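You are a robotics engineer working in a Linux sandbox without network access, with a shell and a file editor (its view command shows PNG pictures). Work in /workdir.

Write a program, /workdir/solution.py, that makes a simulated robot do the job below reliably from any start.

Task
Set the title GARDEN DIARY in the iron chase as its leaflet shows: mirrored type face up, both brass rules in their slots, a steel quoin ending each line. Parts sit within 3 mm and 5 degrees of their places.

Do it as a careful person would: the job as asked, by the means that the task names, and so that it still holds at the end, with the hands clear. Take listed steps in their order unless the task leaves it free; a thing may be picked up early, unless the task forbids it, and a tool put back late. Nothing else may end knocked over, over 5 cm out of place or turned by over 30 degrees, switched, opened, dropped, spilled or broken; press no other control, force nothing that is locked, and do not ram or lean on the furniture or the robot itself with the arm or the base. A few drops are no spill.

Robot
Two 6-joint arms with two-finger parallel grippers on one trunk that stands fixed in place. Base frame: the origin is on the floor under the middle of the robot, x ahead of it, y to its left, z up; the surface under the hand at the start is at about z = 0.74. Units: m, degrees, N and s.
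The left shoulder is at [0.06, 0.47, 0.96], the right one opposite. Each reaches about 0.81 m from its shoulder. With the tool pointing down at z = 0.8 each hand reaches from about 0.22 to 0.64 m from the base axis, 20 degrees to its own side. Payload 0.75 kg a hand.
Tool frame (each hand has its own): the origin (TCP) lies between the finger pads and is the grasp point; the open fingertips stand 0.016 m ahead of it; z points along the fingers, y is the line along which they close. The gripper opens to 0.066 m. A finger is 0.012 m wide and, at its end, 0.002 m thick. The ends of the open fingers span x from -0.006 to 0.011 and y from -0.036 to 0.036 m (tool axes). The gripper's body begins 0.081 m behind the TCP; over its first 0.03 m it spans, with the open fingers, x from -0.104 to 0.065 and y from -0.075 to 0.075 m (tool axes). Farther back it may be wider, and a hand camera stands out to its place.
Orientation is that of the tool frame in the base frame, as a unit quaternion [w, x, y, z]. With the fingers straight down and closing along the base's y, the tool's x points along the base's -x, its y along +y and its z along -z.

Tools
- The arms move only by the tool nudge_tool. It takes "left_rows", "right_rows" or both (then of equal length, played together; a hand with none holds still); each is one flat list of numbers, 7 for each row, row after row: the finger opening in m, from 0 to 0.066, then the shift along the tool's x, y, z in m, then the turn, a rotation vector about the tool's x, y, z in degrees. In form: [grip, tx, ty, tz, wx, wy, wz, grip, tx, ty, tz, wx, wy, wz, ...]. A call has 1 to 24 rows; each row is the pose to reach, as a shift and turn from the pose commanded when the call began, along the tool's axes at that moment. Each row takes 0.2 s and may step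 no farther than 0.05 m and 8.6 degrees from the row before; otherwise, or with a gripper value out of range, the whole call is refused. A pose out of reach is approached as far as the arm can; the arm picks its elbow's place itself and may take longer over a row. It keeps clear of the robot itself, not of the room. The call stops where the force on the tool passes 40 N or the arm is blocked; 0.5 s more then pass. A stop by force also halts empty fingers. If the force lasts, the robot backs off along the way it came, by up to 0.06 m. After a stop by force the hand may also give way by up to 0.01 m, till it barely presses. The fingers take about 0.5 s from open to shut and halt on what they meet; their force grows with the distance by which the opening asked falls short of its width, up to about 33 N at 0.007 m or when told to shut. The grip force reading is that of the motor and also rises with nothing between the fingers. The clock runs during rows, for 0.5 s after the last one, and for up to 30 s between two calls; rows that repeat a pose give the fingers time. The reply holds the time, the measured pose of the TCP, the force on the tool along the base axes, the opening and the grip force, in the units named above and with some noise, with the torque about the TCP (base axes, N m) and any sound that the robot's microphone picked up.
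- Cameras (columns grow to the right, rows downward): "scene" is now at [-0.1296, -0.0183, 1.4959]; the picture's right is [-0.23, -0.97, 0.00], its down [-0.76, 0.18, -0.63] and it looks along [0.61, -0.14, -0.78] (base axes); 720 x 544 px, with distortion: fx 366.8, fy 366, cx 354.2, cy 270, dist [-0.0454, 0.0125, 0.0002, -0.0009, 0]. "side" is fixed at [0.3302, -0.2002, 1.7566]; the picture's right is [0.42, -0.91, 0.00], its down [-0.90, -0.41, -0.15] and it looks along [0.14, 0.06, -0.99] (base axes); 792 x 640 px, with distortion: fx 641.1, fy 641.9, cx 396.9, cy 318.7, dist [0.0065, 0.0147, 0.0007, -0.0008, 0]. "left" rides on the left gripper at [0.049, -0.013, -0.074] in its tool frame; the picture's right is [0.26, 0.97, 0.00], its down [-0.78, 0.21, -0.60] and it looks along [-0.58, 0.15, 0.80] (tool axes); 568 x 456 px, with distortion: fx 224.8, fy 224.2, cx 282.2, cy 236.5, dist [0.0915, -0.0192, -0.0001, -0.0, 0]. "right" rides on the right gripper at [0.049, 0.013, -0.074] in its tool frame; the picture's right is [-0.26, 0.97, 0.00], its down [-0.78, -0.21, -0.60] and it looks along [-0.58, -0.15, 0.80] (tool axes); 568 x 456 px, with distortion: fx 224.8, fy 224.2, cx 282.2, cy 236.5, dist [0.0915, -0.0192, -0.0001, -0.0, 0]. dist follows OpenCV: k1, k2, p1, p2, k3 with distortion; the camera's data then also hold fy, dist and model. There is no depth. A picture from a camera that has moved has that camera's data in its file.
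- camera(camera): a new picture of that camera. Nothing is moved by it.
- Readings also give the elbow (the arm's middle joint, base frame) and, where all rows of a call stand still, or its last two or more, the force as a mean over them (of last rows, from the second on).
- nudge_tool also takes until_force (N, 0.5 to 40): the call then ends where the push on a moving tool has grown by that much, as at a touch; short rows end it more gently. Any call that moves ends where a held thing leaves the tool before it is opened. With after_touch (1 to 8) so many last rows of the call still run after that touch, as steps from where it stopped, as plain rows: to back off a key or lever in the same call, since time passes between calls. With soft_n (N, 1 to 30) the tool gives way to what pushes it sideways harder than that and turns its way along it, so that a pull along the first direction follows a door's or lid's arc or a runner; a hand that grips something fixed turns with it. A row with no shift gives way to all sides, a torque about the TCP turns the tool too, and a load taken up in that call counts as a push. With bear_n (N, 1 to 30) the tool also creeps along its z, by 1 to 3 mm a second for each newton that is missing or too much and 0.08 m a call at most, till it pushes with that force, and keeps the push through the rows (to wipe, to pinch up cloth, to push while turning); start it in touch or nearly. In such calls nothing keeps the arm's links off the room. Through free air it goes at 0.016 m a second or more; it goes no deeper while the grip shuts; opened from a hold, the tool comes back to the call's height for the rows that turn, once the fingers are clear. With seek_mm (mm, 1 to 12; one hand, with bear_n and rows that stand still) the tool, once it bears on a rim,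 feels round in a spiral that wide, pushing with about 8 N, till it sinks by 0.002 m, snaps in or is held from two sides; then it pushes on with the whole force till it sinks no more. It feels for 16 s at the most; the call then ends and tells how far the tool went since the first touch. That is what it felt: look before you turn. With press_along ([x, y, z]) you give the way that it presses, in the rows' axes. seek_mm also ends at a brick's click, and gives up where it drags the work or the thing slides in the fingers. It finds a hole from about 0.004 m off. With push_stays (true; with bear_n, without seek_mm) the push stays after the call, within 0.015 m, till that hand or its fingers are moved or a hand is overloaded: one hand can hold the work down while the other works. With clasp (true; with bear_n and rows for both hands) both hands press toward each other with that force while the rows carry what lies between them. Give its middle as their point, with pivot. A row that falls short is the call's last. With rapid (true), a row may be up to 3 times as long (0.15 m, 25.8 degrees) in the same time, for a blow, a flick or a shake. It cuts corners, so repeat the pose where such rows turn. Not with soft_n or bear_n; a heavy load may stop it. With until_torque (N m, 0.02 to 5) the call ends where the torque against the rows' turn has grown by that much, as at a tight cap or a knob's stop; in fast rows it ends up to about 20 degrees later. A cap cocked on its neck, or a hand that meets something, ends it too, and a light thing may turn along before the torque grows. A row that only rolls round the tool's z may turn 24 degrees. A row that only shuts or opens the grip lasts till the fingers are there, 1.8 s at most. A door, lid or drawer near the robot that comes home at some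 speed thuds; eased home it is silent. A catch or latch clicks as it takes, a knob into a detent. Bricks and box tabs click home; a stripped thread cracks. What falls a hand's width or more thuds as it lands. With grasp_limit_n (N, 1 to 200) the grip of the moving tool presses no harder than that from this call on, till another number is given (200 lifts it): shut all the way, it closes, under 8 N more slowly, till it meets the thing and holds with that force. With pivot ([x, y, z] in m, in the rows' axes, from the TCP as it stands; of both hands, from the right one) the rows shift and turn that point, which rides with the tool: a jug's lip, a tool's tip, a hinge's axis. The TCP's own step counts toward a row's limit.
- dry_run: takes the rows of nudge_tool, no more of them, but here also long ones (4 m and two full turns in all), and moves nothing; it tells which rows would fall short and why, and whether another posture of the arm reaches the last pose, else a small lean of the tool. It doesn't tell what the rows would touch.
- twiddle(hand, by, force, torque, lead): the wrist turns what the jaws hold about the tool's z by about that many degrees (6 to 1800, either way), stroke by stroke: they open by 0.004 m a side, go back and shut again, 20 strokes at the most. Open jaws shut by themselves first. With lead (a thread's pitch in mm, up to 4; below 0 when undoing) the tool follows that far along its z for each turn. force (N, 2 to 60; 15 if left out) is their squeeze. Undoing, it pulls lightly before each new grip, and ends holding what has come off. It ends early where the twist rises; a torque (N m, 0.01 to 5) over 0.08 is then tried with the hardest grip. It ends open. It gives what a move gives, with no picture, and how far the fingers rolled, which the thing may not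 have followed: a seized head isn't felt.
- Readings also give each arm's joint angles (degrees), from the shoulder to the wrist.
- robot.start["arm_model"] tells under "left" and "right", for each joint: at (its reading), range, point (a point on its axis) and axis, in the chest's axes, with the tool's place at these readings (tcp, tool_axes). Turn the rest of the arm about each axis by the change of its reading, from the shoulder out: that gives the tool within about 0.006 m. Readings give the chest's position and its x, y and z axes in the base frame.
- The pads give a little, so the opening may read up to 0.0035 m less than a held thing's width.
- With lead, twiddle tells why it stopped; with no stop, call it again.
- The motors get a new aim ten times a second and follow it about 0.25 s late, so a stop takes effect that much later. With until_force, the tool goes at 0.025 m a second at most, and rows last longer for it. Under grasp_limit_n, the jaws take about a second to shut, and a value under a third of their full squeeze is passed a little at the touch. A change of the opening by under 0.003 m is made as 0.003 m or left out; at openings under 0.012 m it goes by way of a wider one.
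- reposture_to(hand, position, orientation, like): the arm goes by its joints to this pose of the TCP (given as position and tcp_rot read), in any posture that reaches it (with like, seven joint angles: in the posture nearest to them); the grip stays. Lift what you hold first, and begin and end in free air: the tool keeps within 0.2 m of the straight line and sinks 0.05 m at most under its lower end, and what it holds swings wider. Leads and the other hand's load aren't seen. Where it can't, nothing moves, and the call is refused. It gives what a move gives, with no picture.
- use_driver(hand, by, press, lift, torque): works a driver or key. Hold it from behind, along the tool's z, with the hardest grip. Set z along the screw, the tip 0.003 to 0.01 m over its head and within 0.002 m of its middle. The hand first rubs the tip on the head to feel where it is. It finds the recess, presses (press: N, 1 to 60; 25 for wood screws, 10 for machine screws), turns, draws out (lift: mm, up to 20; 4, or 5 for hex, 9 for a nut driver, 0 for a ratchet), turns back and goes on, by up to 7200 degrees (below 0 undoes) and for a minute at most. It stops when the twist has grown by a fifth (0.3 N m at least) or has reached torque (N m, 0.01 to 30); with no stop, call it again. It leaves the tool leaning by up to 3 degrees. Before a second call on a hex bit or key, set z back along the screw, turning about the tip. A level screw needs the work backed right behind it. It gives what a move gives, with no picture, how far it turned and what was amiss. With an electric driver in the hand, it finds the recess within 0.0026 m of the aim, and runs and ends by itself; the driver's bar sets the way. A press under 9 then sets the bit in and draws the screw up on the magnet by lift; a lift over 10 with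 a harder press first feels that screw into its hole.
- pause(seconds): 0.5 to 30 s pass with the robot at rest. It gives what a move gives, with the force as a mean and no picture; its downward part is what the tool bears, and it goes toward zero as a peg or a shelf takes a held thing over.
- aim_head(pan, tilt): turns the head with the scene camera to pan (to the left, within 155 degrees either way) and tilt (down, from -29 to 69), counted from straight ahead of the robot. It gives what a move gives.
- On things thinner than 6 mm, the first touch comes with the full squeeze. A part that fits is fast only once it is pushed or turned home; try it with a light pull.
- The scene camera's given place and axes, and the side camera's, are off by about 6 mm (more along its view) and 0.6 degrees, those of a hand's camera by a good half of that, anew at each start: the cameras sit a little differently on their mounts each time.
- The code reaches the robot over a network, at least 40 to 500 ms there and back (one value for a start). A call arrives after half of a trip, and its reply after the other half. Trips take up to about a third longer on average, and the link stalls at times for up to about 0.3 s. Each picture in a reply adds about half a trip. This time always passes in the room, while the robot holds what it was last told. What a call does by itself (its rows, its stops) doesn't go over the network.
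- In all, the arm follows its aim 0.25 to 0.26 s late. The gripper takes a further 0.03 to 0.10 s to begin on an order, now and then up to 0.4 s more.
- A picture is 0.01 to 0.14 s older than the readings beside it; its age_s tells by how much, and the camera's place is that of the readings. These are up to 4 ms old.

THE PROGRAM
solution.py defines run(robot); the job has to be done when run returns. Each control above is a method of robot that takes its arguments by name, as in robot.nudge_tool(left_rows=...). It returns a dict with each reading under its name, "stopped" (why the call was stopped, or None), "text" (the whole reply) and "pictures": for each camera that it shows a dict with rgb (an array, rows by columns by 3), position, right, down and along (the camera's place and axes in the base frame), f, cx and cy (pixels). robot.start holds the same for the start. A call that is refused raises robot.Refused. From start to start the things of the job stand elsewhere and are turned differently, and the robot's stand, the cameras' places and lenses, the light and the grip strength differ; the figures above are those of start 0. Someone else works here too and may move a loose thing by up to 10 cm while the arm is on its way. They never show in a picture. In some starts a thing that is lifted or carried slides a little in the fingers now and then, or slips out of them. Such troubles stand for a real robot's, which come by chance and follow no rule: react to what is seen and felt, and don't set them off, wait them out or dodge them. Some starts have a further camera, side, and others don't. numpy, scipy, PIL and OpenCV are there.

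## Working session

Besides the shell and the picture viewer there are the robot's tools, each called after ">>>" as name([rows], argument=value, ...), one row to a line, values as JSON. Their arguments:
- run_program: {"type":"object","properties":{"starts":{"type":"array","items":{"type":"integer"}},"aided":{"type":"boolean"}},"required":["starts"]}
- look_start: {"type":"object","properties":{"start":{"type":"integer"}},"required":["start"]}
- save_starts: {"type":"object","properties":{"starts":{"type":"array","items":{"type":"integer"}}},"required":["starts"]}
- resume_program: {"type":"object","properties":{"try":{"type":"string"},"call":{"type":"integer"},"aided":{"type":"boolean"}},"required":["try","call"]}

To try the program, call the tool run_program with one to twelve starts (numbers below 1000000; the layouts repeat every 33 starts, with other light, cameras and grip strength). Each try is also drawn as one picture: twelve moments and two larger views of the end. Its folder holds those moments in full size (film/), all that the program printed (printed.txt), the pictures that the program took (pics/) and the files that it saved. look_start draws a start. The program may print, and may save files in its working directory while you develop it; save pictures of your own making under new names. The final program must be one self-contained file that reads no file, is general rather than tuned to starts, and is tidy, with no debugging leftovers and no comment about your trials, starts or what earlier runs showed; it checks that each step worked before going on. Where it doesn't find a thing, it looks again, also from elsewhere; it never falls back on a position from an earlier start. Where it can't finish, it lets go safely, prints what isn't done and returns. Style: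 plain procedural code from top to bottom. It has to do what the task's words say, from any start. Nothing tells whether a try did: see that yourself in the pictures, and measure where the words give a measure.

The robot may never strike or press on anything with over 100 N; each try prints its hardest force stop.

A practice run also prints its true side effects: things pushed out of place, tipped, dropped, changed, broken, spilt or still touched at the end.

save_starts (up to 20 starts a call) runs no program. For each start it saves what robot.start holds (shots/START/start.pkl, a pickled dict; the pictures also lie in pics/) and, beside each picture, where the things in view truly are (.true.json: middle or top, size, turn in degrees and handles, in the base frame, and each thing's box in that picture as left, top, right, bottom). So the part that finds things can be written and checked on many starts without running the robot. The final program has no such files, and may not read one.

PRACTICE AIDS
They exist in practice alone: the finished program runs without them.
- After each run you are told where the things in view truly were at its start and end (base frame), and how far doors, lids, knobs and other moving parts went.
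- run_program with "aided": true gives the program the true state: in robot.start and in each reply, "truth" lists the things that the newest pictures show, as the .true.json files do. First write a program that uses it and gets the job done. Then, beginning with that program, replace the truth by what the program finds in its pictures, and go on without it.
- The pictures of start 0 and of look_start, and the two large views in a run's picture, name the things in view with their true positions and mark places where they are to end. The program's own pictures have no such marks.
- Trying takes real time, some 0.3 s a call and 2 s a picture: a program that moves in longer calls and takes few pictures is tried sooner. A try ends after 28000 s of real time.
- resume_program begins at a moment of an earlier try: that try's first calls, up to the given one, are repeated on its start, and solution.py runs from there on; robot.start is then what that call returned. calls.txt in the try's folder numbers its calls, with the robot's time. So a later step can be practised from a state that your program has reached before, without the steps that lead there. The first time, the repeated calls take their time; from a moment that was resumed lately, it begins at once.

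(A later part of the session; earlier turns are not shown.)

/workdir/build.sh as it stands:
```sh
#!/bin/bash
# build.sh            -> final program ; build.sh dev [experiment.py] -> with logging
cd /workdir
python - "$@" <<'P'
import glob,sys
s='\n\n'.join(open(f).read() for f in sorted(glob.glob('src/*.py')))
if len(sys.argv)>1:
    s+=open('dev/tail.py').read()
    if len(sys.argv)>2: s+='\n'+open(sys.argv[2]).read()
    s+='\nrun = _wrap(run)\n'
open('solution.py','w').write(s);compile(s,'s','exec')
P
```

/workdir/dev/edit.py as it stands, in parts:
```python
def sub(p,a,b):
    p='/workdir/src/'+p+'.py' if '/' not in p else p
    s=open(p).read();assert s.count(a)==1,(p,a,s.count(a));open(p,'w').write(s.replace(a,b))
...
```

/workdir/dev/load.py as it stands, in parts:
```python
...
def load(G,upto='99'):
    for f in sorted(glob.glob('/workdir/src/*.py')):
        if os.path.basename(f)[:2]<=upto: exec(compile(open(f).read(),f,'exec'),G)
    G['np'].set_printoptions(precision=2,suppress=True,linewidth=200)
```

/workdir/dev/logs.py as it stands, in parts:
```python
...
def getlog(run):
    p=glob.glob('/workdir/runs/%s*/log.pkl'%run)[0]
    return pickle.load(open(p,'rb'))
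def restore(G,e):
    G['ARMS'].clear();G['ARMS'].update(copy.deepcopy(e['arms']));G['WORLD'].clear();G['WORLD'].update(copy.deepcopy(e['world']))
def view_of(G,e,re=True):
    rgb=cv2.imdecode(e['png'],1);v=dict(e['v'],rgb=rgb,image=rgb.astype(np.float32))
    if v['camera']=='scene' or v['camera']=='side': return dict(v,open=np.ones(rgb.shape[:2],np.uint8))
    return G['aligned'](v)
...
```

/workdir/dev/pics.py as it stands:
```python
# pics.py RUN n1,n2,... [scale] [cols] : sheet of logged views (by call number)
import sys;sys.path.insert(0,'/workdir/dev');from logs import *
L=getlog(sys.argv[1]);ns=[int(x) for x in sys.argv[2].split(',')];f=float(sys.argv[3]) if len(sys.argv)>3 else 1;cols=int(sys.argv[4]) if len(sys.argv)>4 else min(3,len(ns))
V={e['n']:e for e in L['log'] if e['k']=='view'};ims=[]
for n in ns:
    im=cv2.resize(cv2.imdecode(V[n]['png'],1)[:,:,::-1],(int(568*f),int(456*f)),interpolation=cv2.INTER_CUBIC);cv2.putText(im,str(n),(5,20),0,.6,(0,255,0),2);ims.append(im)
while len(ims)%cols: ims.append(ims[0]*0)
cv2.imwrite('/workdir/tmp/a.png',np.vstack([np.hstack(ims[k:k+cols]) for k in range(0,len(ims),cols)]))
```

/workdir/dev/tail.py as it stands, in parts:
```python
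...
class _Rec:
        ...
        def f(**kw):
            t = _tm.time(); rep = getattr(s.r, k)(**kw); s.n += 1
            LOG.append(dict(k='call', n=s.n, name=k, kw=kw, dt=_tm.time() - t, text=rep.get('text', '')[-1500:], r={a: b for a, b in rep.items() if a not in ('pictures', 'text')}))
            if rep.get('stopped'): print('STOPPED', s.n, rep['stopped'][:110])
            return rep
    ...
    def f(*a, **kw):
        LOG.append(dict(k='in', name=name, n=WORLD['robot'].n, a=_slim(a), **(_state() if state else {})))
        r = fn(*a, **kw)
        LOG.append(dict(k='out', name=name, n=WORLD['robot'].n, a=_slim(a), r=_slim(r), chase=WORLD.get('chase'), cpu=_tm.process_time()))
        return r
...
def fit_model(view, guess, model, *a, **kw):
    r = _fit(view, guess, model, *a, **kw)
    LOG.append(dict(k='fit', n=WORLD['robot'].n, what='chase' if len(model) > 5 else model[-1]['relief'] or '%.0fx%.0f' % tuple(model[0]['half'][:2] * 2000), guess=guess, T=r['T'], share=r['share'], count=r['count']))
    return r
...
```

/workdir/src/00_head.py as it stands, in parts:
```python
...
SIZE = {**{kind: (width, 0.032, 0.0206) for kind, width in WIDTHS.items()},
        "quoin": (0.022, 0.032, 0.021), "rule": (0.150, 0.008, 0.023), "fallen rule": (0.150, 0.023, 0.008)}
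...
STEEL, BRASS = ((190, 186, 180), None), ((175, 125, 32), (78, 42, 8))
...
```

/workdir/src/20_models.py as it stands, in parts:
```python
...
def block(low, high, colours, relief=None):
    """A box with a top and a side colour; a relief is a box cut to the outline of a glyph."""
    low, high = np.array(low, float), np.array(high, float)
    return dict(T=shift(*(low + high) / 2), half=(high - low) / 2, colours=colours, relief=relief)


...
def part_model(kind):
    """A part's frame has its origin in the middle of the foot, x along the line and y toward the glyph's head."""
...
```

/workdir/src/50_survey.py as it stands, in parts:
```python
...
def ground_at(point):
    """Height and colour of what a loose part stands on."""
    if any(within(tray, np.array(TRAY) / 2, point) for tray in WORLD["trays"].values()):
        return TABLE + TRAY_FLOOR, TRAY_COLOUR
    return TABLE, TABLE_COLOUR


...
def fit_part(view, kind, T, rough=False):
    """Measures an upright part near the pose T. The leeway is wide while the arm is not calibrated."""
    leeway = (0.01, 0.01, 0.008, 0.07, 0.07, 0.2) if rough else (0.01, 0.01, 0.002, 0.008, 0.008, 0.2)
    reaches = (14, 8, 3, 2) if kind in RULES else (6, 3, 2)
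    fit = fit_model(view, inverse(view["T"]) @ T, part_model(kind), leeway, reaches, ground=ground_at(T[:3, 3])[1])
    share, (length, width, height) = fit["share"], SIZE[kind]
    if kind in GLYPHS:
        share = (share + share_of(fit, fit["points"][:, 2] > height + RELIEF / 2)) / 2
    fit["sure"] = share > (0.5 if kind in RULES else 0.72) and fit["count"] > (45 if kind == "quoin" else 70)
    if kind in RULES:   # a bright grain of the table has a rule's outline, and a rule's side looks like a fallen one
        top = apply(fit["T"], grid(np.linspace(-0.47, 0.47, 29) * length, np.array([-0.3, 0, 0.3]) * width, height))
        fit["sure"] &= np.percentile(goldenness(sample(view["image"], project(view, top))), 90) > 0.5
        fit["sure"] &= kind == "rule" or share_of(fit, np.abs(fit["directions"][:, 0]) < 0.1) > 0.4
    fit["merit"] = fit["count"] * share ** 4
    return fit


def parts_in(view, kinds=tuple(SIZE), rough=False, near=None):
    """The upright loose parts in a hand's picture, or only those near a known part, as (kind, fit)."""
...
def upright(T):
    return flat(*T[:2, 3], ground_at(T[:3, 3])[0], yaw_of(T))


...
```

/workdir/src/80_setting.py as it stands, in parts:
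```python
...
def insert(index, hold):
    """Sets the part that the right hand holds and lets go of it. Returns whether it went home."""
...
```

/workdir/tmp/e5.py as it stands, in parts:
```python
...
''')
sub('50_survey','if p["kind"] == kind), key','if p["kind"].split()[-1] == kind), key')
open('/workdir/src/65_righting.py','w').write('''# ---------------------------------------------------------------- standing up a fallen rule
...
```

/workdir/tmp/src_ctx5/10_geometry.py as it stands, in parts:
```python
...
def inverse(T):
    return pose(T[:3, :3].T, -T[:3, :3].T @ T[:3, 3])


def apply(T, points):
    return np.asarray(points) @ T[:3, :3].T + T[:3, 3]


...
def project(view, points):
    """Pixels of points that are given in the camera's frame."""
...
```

```bash
cd /workdir && export OPENBLAS_NUM_THREADS=1 && python3 dev/tr.py 028 376 480 m | cut -c1-190 | grep -v "^[0-9]*   mv.*gap 65" | head -190
```

```text
376 > fetch quoin
376 > search quoin 1
376 < search None
376 > pick right quoin(338.8,-387.9,744.0|-67.6 ln0.0) ln0 plain
377   mv r 5 [ 339 -388  792] err [ 2.  -0.4  0.6] [ 0.1 -0.4  0. ] gap 49.9
378 VIEW right
379   mv r 1 [ 339 -387  782] err [1.  0.9 0.4] [ 0.  -0.3  0.2] gap 49.9
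380   mv r 7 [ 339 -387  758] err [ 1.4 -0.7  1.3] [-0.3 -0.1 -0. ] gap 49.9
380 < settle True
381   mv r 0 [ 339 -387  759] err [0. 0. 0.] [0. 0. 0.] gap 31.6
381 < pick (5.1,0.0,30.1|0.0 ln179.6)
382   mv r 2 [ 339 -387  818] err [-0.7  0.1 -0.1] [0.3 0.4 0.1] gap 31.6
383 VIEW right
383 < ridged True
383 < fetch (5.1,0.0,30.1|0.0 ln179.6)
383 > roll_over (5.1,0.0,30.1|0.0 ln179.6)
383 > put_down right quoin
384   mv r 5 [351 -90 784] err [-1.5 -0.  -2.1] [-0.3 -0.   0.4] gap 31.6
385   mv r 1 [351 -90 748] err [-0.7 -0.9  5.6] [-0.1  0.2 -0.2] gap 31.6
386   mv r 0 [350 -92 747] err [0. 0. 0.] [0. 0. 0.] gap 48.4
387   mv r 1 [350 -92 808] err [-0.8  0.  -0.5] [ 0.1  0.2 -0.1] gap 48.4
387 < put_down quoin(349.3,-90.9,740.0|-0.2 ln0.0)Traceback (most recent call last):
  File "/workdir/dev/tr.py", line 22, in <module>
    if k=='in' and 'arms' in e: print(e['n'],'>',e['name'],*[sh(x) for x in e['a'][:2]])
                                                             ~~^^^
  File "/workdir/dev/tr.py", line 9, in sh
    if isinstance(x,dict) and 'part' in x: return '%s %s ln%.0f%s'%(x['hand'],sh(x['part']),180-lean_of(x['T']),' plain'*x['plain'])
                                                                                                                         ~^^^^^^^^^
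KeyError: 'plain'
```

```bash
cd /workdir && export OPENBLAS_NUM_THREADS=1 && sed -i "s/' plain'\*x\['plain'\]/' plain'*x.get('plain',0)/" dev/tr.py && python3 dev/tr.py 028 387 472 m | cut -c1-170 | grep -v "^[0-9]*   mv.*gap 6[56]" | head -150
```

```text
387   mv r 1 [350 -92 808] err [-0.8  0.  -0.5] [ 0.1  0.2 -0.1] gap 48.4
387 < put_down quoin(349.3,-90.9,740.0|-0.2 ln0.0)
387 > pick right quoin(349.3,-90.9,740.0|-0.2 ln0.0) ln35
388   mv r 5 [349 -91 788] err [-1.6 -1.5 -0.4] [0.4 0.1 0. ] gap 48.4
389 VIEW right
390   mv r 1 [352 -90 778] err [-0.8  0.8  1.4] [-0.1  0.5  0.1] gap 48.4
391   mv r 7 [352 -90 754] err [0.7 2.3 2.1] [-0.1  0.2  0.2] gap 48.4
392   mv r 7 [352 -90 754] err [ 0.8  1.8 -0.2] [ 0.4 -0.2 -0.2] gap 48.4
392 < settle True
393   mv r 0 [353 -88 753] err [0. 0. 0.] [0. 0. 0.] gap 31.6
393 < pick (-4.9,0.0,28.1|0.0 ln144.8)
393 > put_down right quoin
394   mv r 5 [ 320 -300  783] err [-0.9 -0.4  0.9] [ 0.1 -0.4 -0.3] gap 31.6
395   mv r 1 [ 320 -300  747] err [0.9 0.  4.2] [-0.1 -0.3 -0.2] gap 31.6
396   mv r 0 [ 321 -299  747] err [0. 0. 0.] [0. 0. 0.] gap 47.6
397   mv r 1 [ 321 -299  820] err [ 0.5 -0.4 -1.7] [-0.4  0.1  0.1] gap 47.6
397 < put_down quoin(321.0,-300.0,740.0|-0.2 ln0.0)
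397 < roll_over None
397 > set_part 15
397 > fetch quoin
397 > search quoin 1
397 < search None
397 > pick right quoin(321.0,-300.0,740.0|-0.2 ln0.0) ln0 plain
398   mv r 5 [ 321 -300  788] err [ 0.3 -0.3  0.2] [-0.1  0.1 -0.1] gap 50.3
399 VIEW right
400   mv r 1 [ 326 -300  776] err [ 0.9 -0.2  1.1] [-0.1  0.2  0.4] gap 50.3
401   mv r 7 [ 326 -300  752] err [ 0.2 -0.9 -0.1] [0.  0.1 0.4] gap 50.3
401 < settle True
402   mv r 0 [ 326 -301  752] err [0. 0. 0.] [0. 0. 0.] gap 31.6
402 < pick (4.3,0.0,28.7|0.0 ln179.9)
403   mv r 2 [ 326 -301  818] err [-0.3  0.4 -0.6] [-0.1  0.3 -0.1] gap 31.6
404 VIEW right
405   mv r 2 [ 322 -301  820] err [ 0.7  0.5 -1.4] [ 0.1 -0.1 -0.1] gap 31.6
406 VIEW right
407   mv r 2 [ 330 -301  818] err [-0.8  1.2 -0.4] [-0.1  0.2 -0.5] gap 31.6
408 VIEW right
408 < ridged False
408 > roll_over (4.3,0.0,28.7|0.0 ln179.9)
408 > put_down right quoin
409   mv r 5 [350 -90 783] err [-0.8  0.2 -0.9] [-0.3  0.1  0.1] gap 31.6
410   mv r 1 [350 -90 747] err [ 2.2 -0.7  4.4] [ 0.2  0.  -0.1] gap 31.6
411   mv r 0 [351 -91 746] err [0. 0. 0.] [0. 0. 0.] gap 48.4
412   mv r 1 [351 -91 808] err [ 1.6 -0.7 -1.7] [-0.   0.2 -0. ] gap 48.4
412 < put_down quoin(352.2,-90.7,740.0|-0.1 ln0.0)
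412 > pick right quoin(352.2,-90.7,740.0|-0.1 ln0.0) ln35
413   mv r 5 [352 -91 788] err [ 1.2 -0.9 -0.5] [-0.3  0.  -0.2] gap 48.4
414 VIEW right
415   mv r 5 [352 -91 823] err [0.2 0.1 1.3] [ 0.3 -0.1 -0.3] gap 48.4
416 VIEW right
416 < pick None
416 < roll_over None
416 > search quoin 2
418 VIEW right
420 VIEW right
423 VIEW right
425 VIEW right
428 VIEW left
431 VIEW right
431 < search None
431 > search quoin 1
431 < search None
431 > pick right quoin(352.4,-90.6,740.0|-179.9 ln0.0) ln0 plain
433   mv r 5 [352 -91 788] err [0.1 1.8 0.4] [-0.1  0.1  0.1] gap 49.9
434 VIEW right
435   mv r 5 [352 -91 823] err [0.6 0.8 2.5] [ 0.1  0.1 -0.1] gap 49.9
436 VIEW right
436 < pick None
436 > search quoin 2
439 VIEW right
439 < search None
439 > search quoin 1
439 < search None
439 > pick right quoin(353.0,-91.2,740.0|-0.9 ln0.0) ln0 plain
440   mv r 5 [353 -91 788] err [ 0.4 -0.  -0.3] [ 0.5 -0.2 -0.4] gap 49.9
441 VIEW right
442   mv r 1 [352 -91 776] err [ 0.4 -0.6 -0.5] [0.1 0.  0.3] gap 49.9
443   mv r 7 [352 -91 752] err [-2.2 -2.7 -1.8] [-0.7  0.5  0.3] gap 49.9
444   mv r 7 [352 -91 752] err [ 0.5  0.9 -0.4] [ 0.1 -0.2  0.1] gap 49.9
444 < settle True
445   mv r 0 [353 -90 752] err [0. 0. 0.] [0. 0. 0.] gap 31.6
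445 < pick (4.5,0.0,28.4|0.0 ln179.8)
446   mv r 2 [353 -90 818] err [-1.8 -0.1  0.1] [ 0.4 -0.2  0.2] gap 31.6
447 VIEW right
448   mv r 2 [349 -90 820] err [ 0.8 -1.7 -0.2] [-0.1 -0.4  0.1] gap 31.6
449 VIEW right
450   mv r 2 [357 -90 818] err [-0.8  0.6  0.7] [ 0.2  0.3 -0.1] gap 31.6
451 VIEW right
451 < ridged False
451 > roll_over (4.5,0.0,28.4|0.0 ln179.8)
451 > put_down right quoin
452   mv r 5 [351 -90 783] err [ 1.7 -2.8 -1.2] [-0.1 -0.5 -0.1] gap 31.6
453   mv r 1 [351 -90 747] err [0.1 2.9 4.8] [ 0.1 -0.1  0.3] gap 31.6
454   mv r 0 [350 -86 748] err [0. 0. 0.] [0. 0. 0.] gap 48.4
455   mv r 1 [350 -86 808] err [1.6 2.1 1.2] [ 0.1 -0.1  0.4] gap 48.4
455 < put_down quoin(350.1,-87.1,740.0|0.3 ln0.0)
455 > pick right quoin(350.1,-87.1,740.0|0.3 ln0.0) ln35
456   mv r 5 [350 -87 788] err [-0.6  1.2  3.5] [ 0.6 -0.1 -0.2] gap 48.4
457 VIEW right
458   mv r 5 [350 -87 823] err [-0.4  3.7  1.8] [0.1 0.1 0.4] gap 48.4
459 VIEW right
460   mv r 1 [349 -86 778] err [ 0.7 -0.4 -1.6] [-0.   0.4 -0.3] gap 48.4
461   mv r 7 [349 -86 754] err [ 0.4  0.2 -0.5] [-0.3 -0.1 -0.2] gap 48.4
461 < settle True
462   mv r 0 [350 -84 754] err [0. 0. 0.] [0. 0. 0.] gap 31.6
462 < pick (-5.3,0.0,27.7|0.0 ln144.9)
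462 > put_down right quoin
463   mv r 5 [ 320 -300  783] err [ 1.3  0.3 -0.6] [ 0.4 -0.2  0.1] gap 31.6
464   mv r 1 [ 320 -300  747] err [4.4 0.4 3.4] [ 0.2 -0.3 -0.6] gap 32.0
465   mv r 0 [ 323 -297  747] err [0. 0. 0.] [0. 0. 0.] gap 47.6
466   mv r 1 [ 323 -297  820] err [-0.1 -0.3 -2.2] [-0.3  0.3 -0. ] gap 47.6
466 < put_down quoin(324.5,-299.5,740.0|-0.6 ln0.0)
466 < roll_over None
466 > search quoin 2
466 < search None
466 > search quoin 1
466 < search None
466 > pick right quoin(324.5,-299.5,740.0|-0.6 ln0.0) ln0 plain
467   mv r 5 [ 325 -300  788] err [-1.2  0.  -0.2] [-0.2 -0.1 -0. ] gap 50.7
468 VIEW right
469   mv r 5 [ 325 -300  823] err [ 0.2  0.2 -0.1] [ 0.   0.5 -0.1] gap 50.7
470 VIEW right
470 < pick None
470 > search quoin 2
472 VIEW right
```

```bash
cd /workdir && export OPENBLAS_NUM_THREADS=1 && python3 dev/pics.py 028 383,399,404,414,416,434,447,468,470 0.9 3; python3 dev/tr.py 028 412 436 f | cut -c1-150 | grep -v "fit [A-Z]" | head -60
```

```text
412 < put_down quoin(352.2,-90.7,740.0|-0.1 ln0.0)
412 > pick right quoin(352.2,-90.7,740.0|-0.1 ln0.0) ln35
414 VIEW right
    fit 22x32 0.65 46 [-1.8  0.4  0.8  0.1 -0.1  0.4]
    fit 22x32 0.65 46 [ 0.1  0.4  0.8  0.1 -0.1  0.3]
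416 VIEW right
    fit 22x32 0.67 49 [-0.6  0.4  0.2 -0.  -0.1  0. ]
    fit 22x32 0.67 49 [ 1.4  0.4  0.2 -0.  -0.1 -0.1]
    fit 22x32 0.67 49 [ 0.7 -0.1  0.2 -0.  -0.1 -0.1]
    fit leaf 0.14 18 [-2.4  2.1  0.3 -0.1 -0.   3.7]
    fit leaf 0.19 30 [-2.2 -2.9  0.9  0.   0.   6.5]
    fit leaf 0.23 35 [ 0.4  1.3  1.7  0.1 -0.  -1.8]
    fit leaf 0.11 7 [ 0.2 -0.   0.   0.  -0.  -0.8]
    fit 22x32 0.61 43 [-1.7  0.2  4.   0.  -0.4 -2.2]
    fit 22x32 0.57 42 [-0.9  0.1  3.9  0.  -0.4 -2.1]
    fit 22x32 0.63 44 [-1.9  1.6  4.4  0.1 -0.5 -1.5]
416 < pick None
416 < roll_over None
416 > search quoin 2
418 VIEW right
    fit 22x32 0.97 68 [-1.4  2.9  1.7 -0.1 -0.1  0.1]
    fit 22x32 0.50 47 [ 0.6 -0.8 -1.4 -0.  -0.2 -0.8]
420 VIEW right
    fit 22x32 0.57 46 [-1.6 -0.4 -1.3  0.  -0.   0.2]
    fit leaf 0.07 9 [ 1.2 -2.2  0.1 -0.  -0.   2.8]
    fit leaf 0.19 15 [-1.3 -1.8  0.   0.   0.  -6.7]
    fit leaf 0.00 0 [0. 0. 0. 0. 0. 0.]
423 VIEW right
    fit 22x32 0.62 77 [ 1.1 -0.  -1.3 -0.  -0.1  0. ]
    fit leaf 0.15 15 [-0.2  2.9  0.1 -0.  -0.   2.2]
    fit leaf 0.25 40 [ 0.4 -1.7 -0.1  0.   0.1  1.3]
    fit leaf 0.18 21 [ 4.5 -7.1  0.4  0.   0.   0.8]
    fit leaf 0.05 6 [-4.4 -3.4  0.4 -0.  -0.   1.5]
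    fit leaf 0.32 51 [ 0.7 -2.7  0.3  0.  -0.1  1.9]
    fit leaf 0.30 47 [-0.6  1.2 -0.4 -0.  -0.1 -3.4]
425 VIEW right
    fit 22x32 0.97 68 [-2.6  1.8  2.  -0.1 -0.3 -0.1]
    fit 22x32 0.56 43 [ 0.1  0.6  0.2  0.   0.  -0.5]
    fit leaf 0.17 27 [ 0.6 -1.4 -0.1  0.   0.1  5.6]
    fit leaf 0.27 24 [ 4.9  0.7  0.1  0.   0.  -4.8]
428 VIEW left
    fit 22x32 1.00 77 [ 0.   0.7 -1.  -0.6  0.   1.1]
    fit 22x32 0.55 43 [ 0.3 -3.4 -1.2  0.2 -0.1  2.9]
    fit 150x8 0.16 34 [  2.    0.8  -0.2  -0.   -0.  -16.5]
    fit leaf 0.22 28 [ 1.1  0.3 -0.1 -0.   0.  -3.9]
    fit leaf 0.17 26 [3.2 2.  0.2 0.  0.  1. ]
    fit leaf 0.21 28 [ 0.   0.2  1.   0.  -0.  -2.4]
    fit leaf 0.00 0 [0. 0. 0. 0. 0. 0.]
    fit leaf 0.09 12 [ 2.9 -0.8  0.  -0.   0.   8.9]
    fit leaf 0.00 0 [0. 0. 0. 0. 0. 0.]
    fit leaf 0.14 21 [ 1.1  1.   0.1 -0.  -0.   4.2]
    fit leaf 0.13 17 [ 3.2 -4.1  0.2 -0.   0.   6.5]
    fit 150x23 0.46 111 [-10.6  -9.2   1.3   0.    0.1  -0.8]
431 VIEW right
    fit 22x32 0.97 69 [-0.2  1.7  0.  -0.  -0.2  0.1]
    fit 22x32 0.32 18 [ 1.5  0.   0.   0.   0.  -2.4]
    fit leaf 0.21 32 [-1.1  1.   0.7 -0.1 -0.1 -2.7]
    fit leaf 0.22 34 [ 3.6  1.6 -0.   0.1 -0.1 -3.3]
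431 < search None
431 > search quoin 1
```

View /workdir/tmp/a.png

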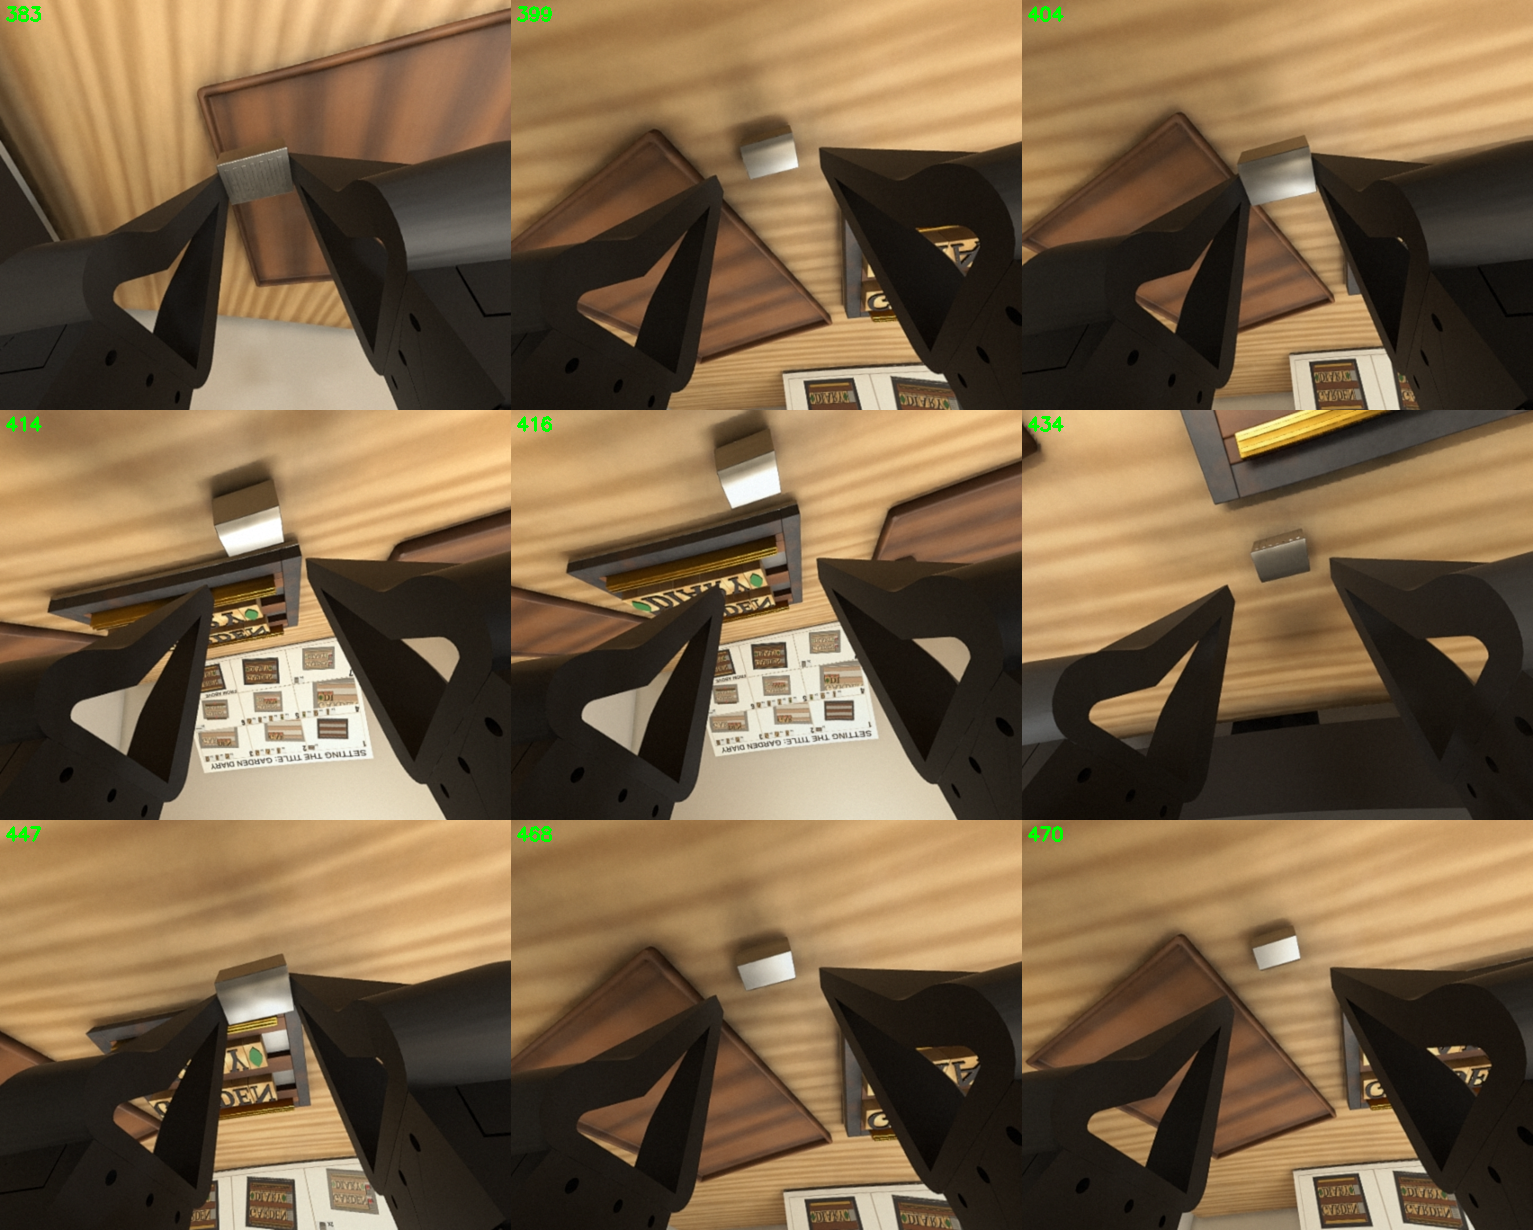

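```bash
cd /workdir && export OPENBLAS_NUM_THREADS=1 && cat dev/ag.py; python3 dev/tr.py 028 466 745 f | cut -c1-150 | grep -v "fit [A-Zl]" | grep -E "22x32 0.[5-9]|22x32 1|pick|set_part|ridged|insert" | head -60
```

```text
# ag.py RUN n1,n2 [scale] [cols] : chase refit of views, agreeing points green, others red
import sys;sys.path.insert(0,'/workdir/dev');from load import *;load(globals());from logs import *
L=getlog(sys.argv[1]);ns=[int(x) for x in sys.argv[2].split(',')];f=float(sys.argv[3]) if len(sys.argv)>3 else 1;cols=int(sys.argv[4]) if len(sys.argv)>4 else min(3,len(ns))
V={e['n']:e for e in L['log'] if e['k']=='view'};ims=[]
for n in ns:
    restore(globals(),V[n]);v=view_of(globals(),V[n])
    T=v['T']@[e for e in L['log'] if e['k']=='fit' and e['n']==n and e['what']=='chase'][-1]['T'];g=flat(*T[:2,3],TABLE,yaw_of(T))
    H=[e for e in L['log'] if e['k']=='out' and e['name']=='measure_held' and e['n']==n]
    held=placed(part_model(H[0]['a'][1]),inverse(g)@tool_pose('right')@inverse(H[0]['r'])) if H else []
    r=fit_model(v,inverse(v['T'])@g,chase_model(),(0.006,0.006,0.002,0.008,0.008,0.06),(10,5,2),set_parts_model()+held,spacing=0.003)
    im=cv2.resize(v['rgb'][:,:,::-1],None,fx=f,fy=f,interpolation=cv2.INTER_CUBIC);e=np.abs(r['directions'][:,1])>.9
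    cv2.putText(im,'%d %.2f e%.2f'%(n,r['share'],share_of(r,e)),(5,20),0,.6,(0,255,0),2)
    for p,a in zip(project(v,apply(r['T'],r['points'])),r['agree']): cv2.circle(im,tuple(int(round((c+.5)*f-.5)) for c in p),2 if f>1.2 else 1,(0,255,0) if a else (0,0,255),-1)
    ims.append(im)
while len(ims)%cols: ims.append(ims[0]*0)
cv2.imwrite('/workdir/tmp/a.png',np.vstack([np.hstack(ims[k:k+cols]) for k in range(0,len(ims),cols)]))
466 > pick right quoin(324.5,-299.5,740.0|-0.6 ln0.0) ln0 plain
    fit 22x32 0.57 42 [ 2.6 -0.  -0.1  0.   0.   0.8]
    fit 22x32 0.57 42 [ 2.6 -0.  -0.1  0.   0.   0.3]
    fit 22x32 0.57 43 [ 2.5 -0.4 -0.2 -0.   0.   0.8]
    fit 22x32 0.57 43 [ 2.5 -0.5 -0.2 -0.   0.   0.2]
    fit 22x32 0.57 43 [ 1.8 -1.1 -0.2 -0.   0.   0.3]
470 < pick None
    fit 22x32 0.54 44 [ 2.6 -1.4 -1.   0.   0.  -7.6]
    fit 22x32 0.63 47 [-2.4  0.6 -0.2  0.   0.   0.4]
    fit 22x32 0.97 68 [-3.8  3.1  2.1 -0.1 -0.3 -0.3]
    fit 22x32 0.88 37 [ 3.5  3.1 -0.3 -0.1 -0.   0. ]
    fit 22x32 0.53 42 [ 6.6 -0.  -0.6  0.   0.2 -0.5]
    fit 22x32 0.56 42 [-2.4  0.7 -0.4 -0.  -0.  -0.3]
    fit 22x32 0.53 41 [ 2.   0.8 -1.   0.  -0.  -0. ]
    fit 22x32 0.60 43 [ 3.2  1.6  0.1  0.  -0.  -0.4]
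    fit 22x32 1.00 76 [-3.7  0.3  1.9 -0.  -0.5  0.2]
    fit 22x32 0.62 31 [ 4.9 -3.8 -0.7  0.   0.2 -0.1]
513 > pick left quoin(532.8,57.2,744.0|-88.9 ln0.0) ln20
    fit 22x32 1.00 72 [ 1.8 -3.5  1.2  0.  -0.9 -0.1]
    fit 22x32 1.00 72 [ 0.1  1.4  1.2 -0.   0.9  1. ]
522 < pick (-0.5,0.0,32.1|0.0 ln159.7)
    fit 22x32 0.97 117 [ 0.1  0.3 -1.5 -0.  -0.  -1. ]
    fit 22x32 1.00 140 [ 1.1  0.7 -2.  -0.2  0.1 -1.1]
    fit 22x32 1.00 82 [-0.4 -0.6 -2.1  0.   0.1 -1. ]
    fit 22x32 1.00 73 [-1.5  0.4 -2.4 -0.  -0.1  0. ]
    fit 22x32 0.99 72 [ 3.5 -1.9 -2.7  0.1 -0.1 -1.4]
    fit 22x32 1.00 56 [ 3.6  3.2 -1.9 -0.3 -0.1 -1. ]
    fit 22x32 0.57 40 [-2.  -2.4  1.1 -0.   0.2 -2. ]
    fit 22x32 0.61 43 [-0.4  4.6  0.8 -0.   0.2  1.1]
    fit 22x32 0.50 35 [ 1.8 -1.2  0.8  0.   0.2  8. ]
    fit 22x32 0.97 72 [-0.9 -0.2 -3.  -0.1 -0.1 -0.1]
    fit 22x32 0.96 68 [ 1.6  2.5 -1.2 -0.1  0.  -0.9]
576 > pick right quoin(293.5,-32.6,740.0|-90.1 ln0.0) ln0 plain
    fit 22x32 1.00 78 [-0.7  0.3 -2.1  0.1  0.1 -1.5]
582 < pick (5.0,0.0,29.5|0.0 ln179.8)
584 < ridged True
584 > insert 15 (5.0,0.0,29.5|0.0 ln179.8)
    fit 22x32 0.82 54 [ 0.3 -0.1  1.3  0.  -0.3  0. ]
    fit 22x32 0.86 57 [-0.4 -0.1  2.3  0.   0.4  0. ]
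592 < insert True
    fit 22x32 0.87 113 [ 0.4  0.3  0.   0.7 -2.8  0.5]
593 < set_part True
    fit 22x32 0.57 40 [-0.7 -3.  -1.   0.1 -0.  -0.2]
    fit 22x32 0.53 42 [ 8.6 -0.  -1.2 -0.   0.4  0.3]
    fit 22x32 0.51 39 [ 6.2  0.  -0.8 -0.   0.2  0.2]
    fit 22x32 0.50 35 [ 4.7 -3.9 -2.4  0.   0.5 -2.6]
    fit 22x32 0.63 48 [-2.4  0.7 -0.4  0.   0.   0.1]
    fit 22x32 0.51 36 [ 1.2 -0.6  0.9 -0.   0.2  7.9]
    fit 22x32 0.67 47 [ 0.9 -1.2  2.1 -0.   0.4 -0.6]
    fit 22x32 0.75 21 [-5.9  0.9  0.2  0.  -0.   7.2]
    fit 22x32 0.66 21 [ 4.3  3.9 -0.  -0.   0.  -1.2]
    fit 22x32 0.97 36 [ 3.9  2.8 -0.3 -0.1  0.   0.2]
    fit 22x32 0.60 42 [-0.1 -1.8  1.4 -0.1  0.3 -1.9]
    fit 22x32 0.66 46 [ 0.4  3.8  1.2 -0.   0.2  0.8]
    fit 22x32 0.63 38 [ 1.4  0.9  2.7  0.  -0.5 -1.5]
    fit 22x32 0.64 51 [ 2.1 -0.8 -0.5 -0.1 -0.  -0.2]
    fit 22x32 0.57 36 [ 2.4  0.1  0.1 -0.   0.   0.5]
    fit 22x32 0.52 41 [ 2.2 -0.7 -0.7  0.   0.   0.2]
    fit 22x32 0.52 27 [ 4.2 -3.4 -0.1  0.   0.  -0.6]
    fit 22x32 0.58 42 [ 2.7  2.5  0.3  0.   0.  -0.1]
```

```bash
cd /workdir && export OPENBLAS_NUM_THREADS=1 && cat > tmp/qa.py <<'E'
import sys;sys.path.insert(0,'/workdir/dev');from load import *;load(globals());from logs import *
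L=getlog(sys.argv[1]);ns=[int(x) for x in sys.argv[2].split(',')];f=6
V={e['n']:e for e in L['log'] if e['k']=='view'};ims=[]
for n in ns:
    restore(globals(),V[n]);v=view_of(globals(),V[n])
    F=[e for e in L['log'] if e['k']=='fit' and e['n']==n and e['what']=='22x32']
    T=v['T']@F[0]['T']
    r=fit_part(v,'quoin',upright(T))
    P=project(v,apply(r['T'],r['points']));c=P.mean(0).astype(int)
    x0,y0=max(0,c[0]-45),max(0,c[1]-45)
    im=cv2.resize(v['rgb'][y0:y0+80,x0:x0+90,::-1],None,fx=f,fy=f,interpolation=cv2.INTER_CUBIC)
    cv2.putText(im,'%d %.2f %d'%(n,r['share'],r['count']),(5,20),0,.6,(0,255,0),2)
    for p,a in zip(P-[x0,y0],r['agree']): cv2.circle(im,tuple(int(round((c+.5)*f-.5)) for c in p),2,(0,255,0) if a else (0,0,255),-1)
    ims.append(im)
while len(ims)%3: ims.append(ims[0]*0)
cv2.imwrite('/workdir/tmp/a.png',np.vstack([np.hstack(ims[k:k+3]) for k in range(0,len(ims),3)]))
E
python3 tmp/qa.py 028 378,399,414,434,468,470
```

```text
(no output)
```

View /workdir/tmp/a.png

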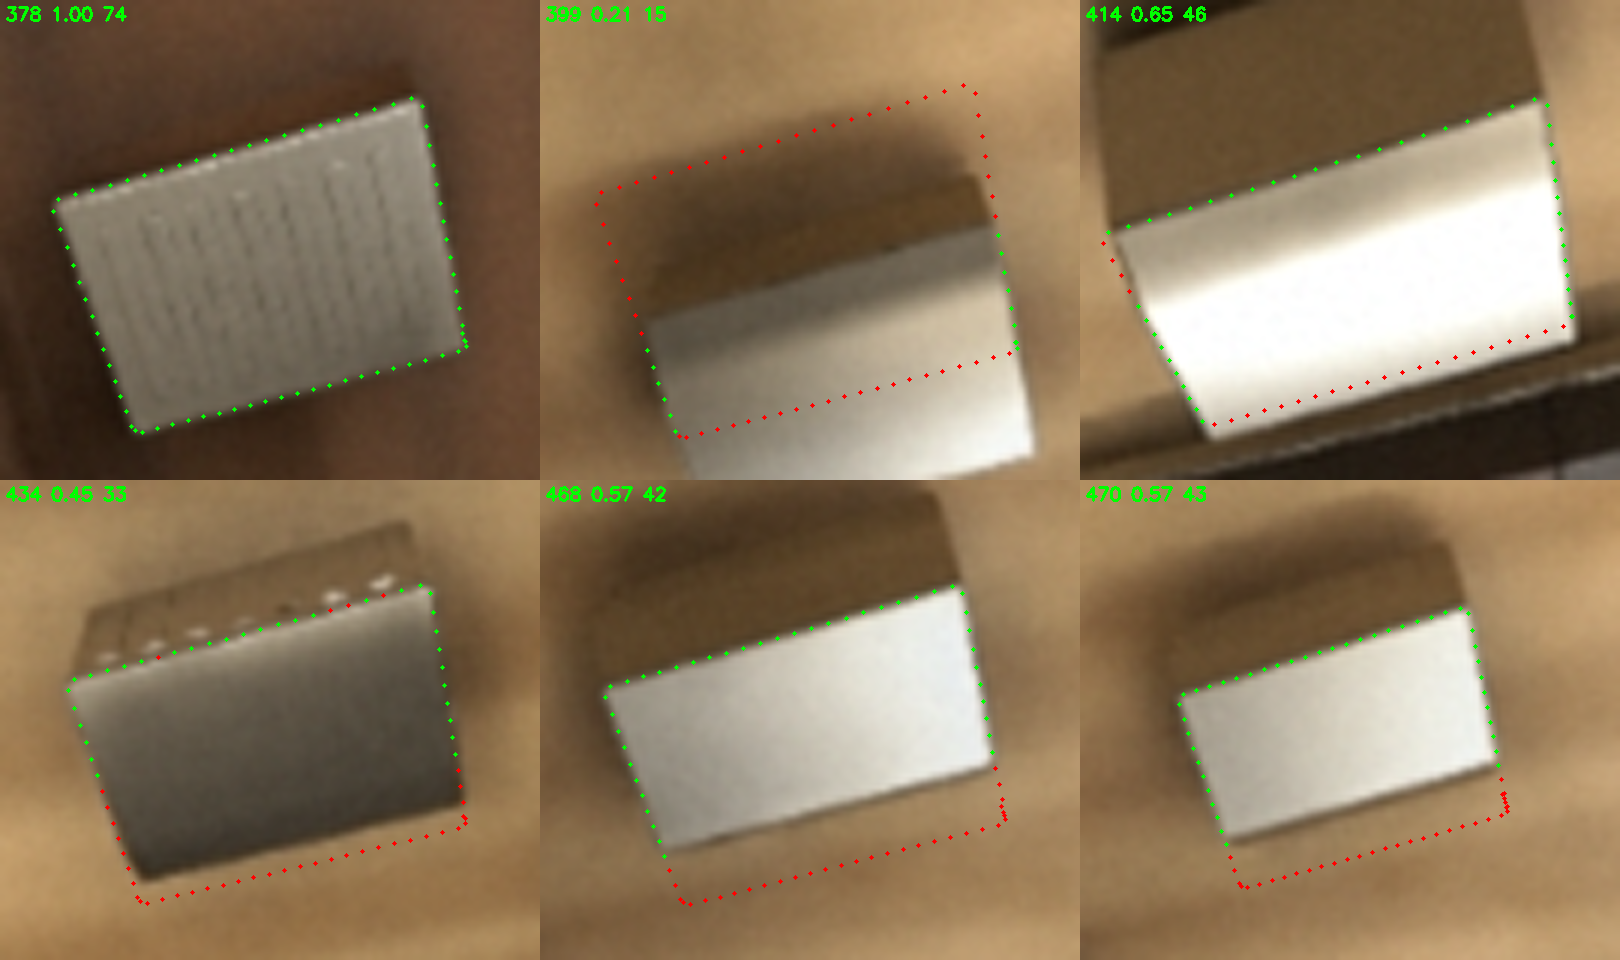

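```bash
cd /workdir && export OPENBLAS_NUM_THREADS=1 && cat > tmp/qb.py <<'E'
import sys;sys.path.insert(0,'/workdir/dev');from load import *;load(globals());from logs import *
L=getlog(sys.argv[1]);f=5
V=[e for e in L['log'] if e['k']=='view'];ims=[]
for e in V:
    n=e['n']
    p=(0.3524,-0.0906) if 413<n<442 else (0.3245,-0.2995) if n>466 else None
    if p is None: continue
    restore(globals(),e);v=view_of(globals(),e)
    q=apply(inverse(v['T']),[*p,0.75]);
    if q[2]<0.03 or np.linalg.norm(q)>0.26: continue
    c=project(v,q).astype(int)
    if not(30<c[0]<538 and 30<c[1]<426) or not v['open'][c[1],c[0]]: continue
    d=v['T'][:3,3]-[*p,0.75]
    im=cv2.resize(v['rgb'][c[1]-30:c[1]+30,c[0]-30:c[0]+30,::-1],None,fx=f,fy=f,interpolation=cv2.INTER_CUBIC)
    cv2.putText(im,'%d az%.0f el%.0f'%(n,np.degrees(np.arctan2(d[1],d[0])),np.degrees(np.arctan2(d[2],np.hypot(*d[:2])))),(5,20),0,.6,(0,255,0),2)
    ims.append(im)
ims=ims[:25]
while len(ims)%5: ims.append(ims[0]*0)
cv2.imwrite('/workdir/tmp/a.png',np.vstack([np.hstack(ims[k:k+5]) for k in range(0,len(ims),5)]))
E
python3 tmp/qb.py 028
```

```text
(no output)
```

View /workdir/tmp/a.png

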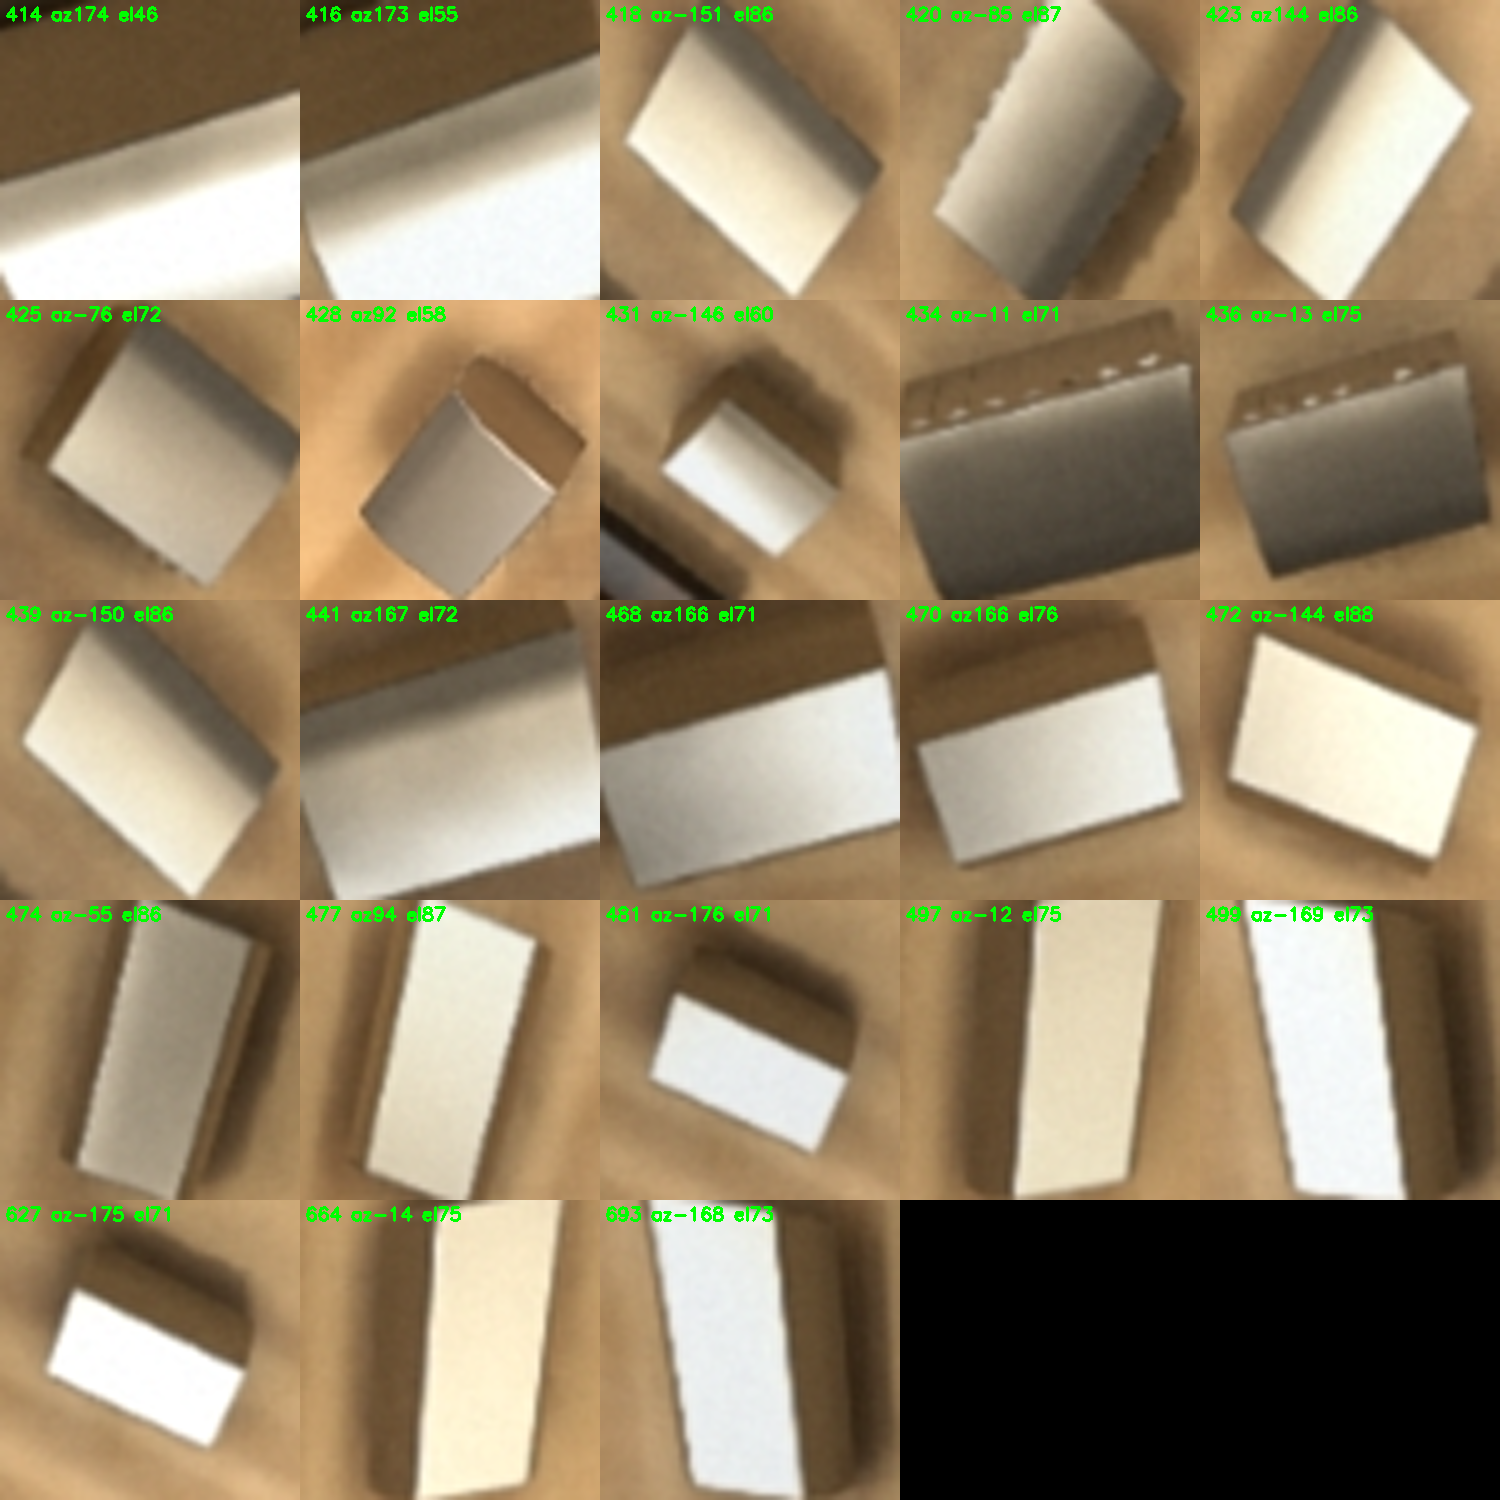

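```bash
cd /workdir && export OPENBLAS_NUM_THREADS=1 && cat dev/edit.py && cp -r src tmp/src_ctx6 && python3 - <<'E'
import sys;sys.path.insert(0,'/workdir/dev');from edit import *
sub('50_survey','''    fit = fit_model(view, inverse(view["T"]) @ T, part_model(kind), leeway, reaches, ground=ground_at(T[:3, 3])[1])
    share, (length, width, height) = fit["share"], SIZE[kind]
''','''    length, width, height = SIZE[kind]
    models = [part_model(kind)]
    if kind == "quoin":   # its foot is chamfered, so one that has tumbled looks narrower or wider
        models += [[block([-x / 2, -width / 2, 0], [x / 2, width / 2, height], STEEL)] for x in (0.017, 0.020, 0.024)]
    fit = max((fit_model(view, inverse(view["T"]) @ T, model, leeway, reaches, ground=ground_at(T[:3, 3])[1]) for model in models),
              key=lambda fit: fit["share"])
    share = fit["share"]
''')
E
./build.sh dev; cat > tmp/qc.py <<'E'
import sys;sys.path.insert(0,'/workdir/dev');from load import *;load(globals());from logs import *
L=getlog(sys.argv[1])
V=[e for e in L['log'] if e['k']=='view']
for e in V:
    n=e['n']
    if not(398<n<500): continue
    restore(globals(),e);v=view_of(globals(),e)
    print(n,[(k,((v['T']@f['T'])[:3,3]*1000).round(1).tolist(),round(f['share'],2),f['count']) for k,f in parts_in(v)])
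E
python3 tmp/qc.py 028
```

```text
def sub(p,a,b):
    p='/workdir/src/'+p+'.py' if '/' not in p else p
    s=open(p).read();assert s.count(a)==1,(p,a,s.count(a));open(p,'w').write(s.replace(a,b))
def cut(p,a,b,new):
    p='/workdir/src/'+p+'.py' if '/' not in p else p
    s=open(p).read();i=s.index(a);j=s.index(b,i) if b else len(s);open(p,'w').write(s[:i]+new+s[j:])
399 [('quoin', [325.7, -299.9, 739.1], np.float64(1.0), 74)]
404 []
406 []
408 []
414 [('quoin', [351.3, -90.2, 741.0], np.float64(0.95), 71)]
416 [('quoin', [354.2, -90.1, 737.1], np.float64(0.83), 64)]
418 [('quoin', [527.4, 52.3, 745.7], np.float64(0.97), 68)]
420 []
423 [('quoin', [352.0, -91.3, 739.9], np.float64(0.79), 75)]
425 [('quoin', [527.1, 51.9, 746.0], np.float64(0.97), 68), ('quoin', [352.0, -90.9, 740.0], np.float64(0.93), 68)]
428 [('quoin', [532.8, 57.2, 743.0], np.float64(1.0), 77), ('quoin', [356.9, -91.8, 739.4], np.float64(0.88), 68)]
431 [('quoin', [352.4, -90.6, 740.0], np.float64(0.97), 69)]
434 []
436 []
439 [('quoin', [353.0, -91.2, 738.8], np.float64(0.73), 88), ('quoin', [527.8, 52.1, 745.6], np.float64(0.97), 68)]
441 [('quoin', [351.7, -91.1, 739.2], np.float64(1.0), 73)]
447 []
449 []
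451 []
457 [('quoin', [349.4, -86.2, 740.8], np.float64(0.95), 72)]
459 [('quoin', [349.4, -86.2, 741.0], np.float64(0.95), 71)]
468 []
470 []
472 []
474 [('quoin', [323.7, -299.9, 738.8], np.float64(0.78), 91)]
477 []
479 []
481 [('quoin', [324.8, -299.7, 738.7], np.float64(0.94), 65)]
483 [('quoin', [526.7, 51.9, 746.1], np.float64(0.97), 68)]
485 []
487 []
489 []
491 []
493 []
495 []
497 [('quoin', [323.6, -299.9, 738.3], np.float64(0.89), 62)]
499 []
```

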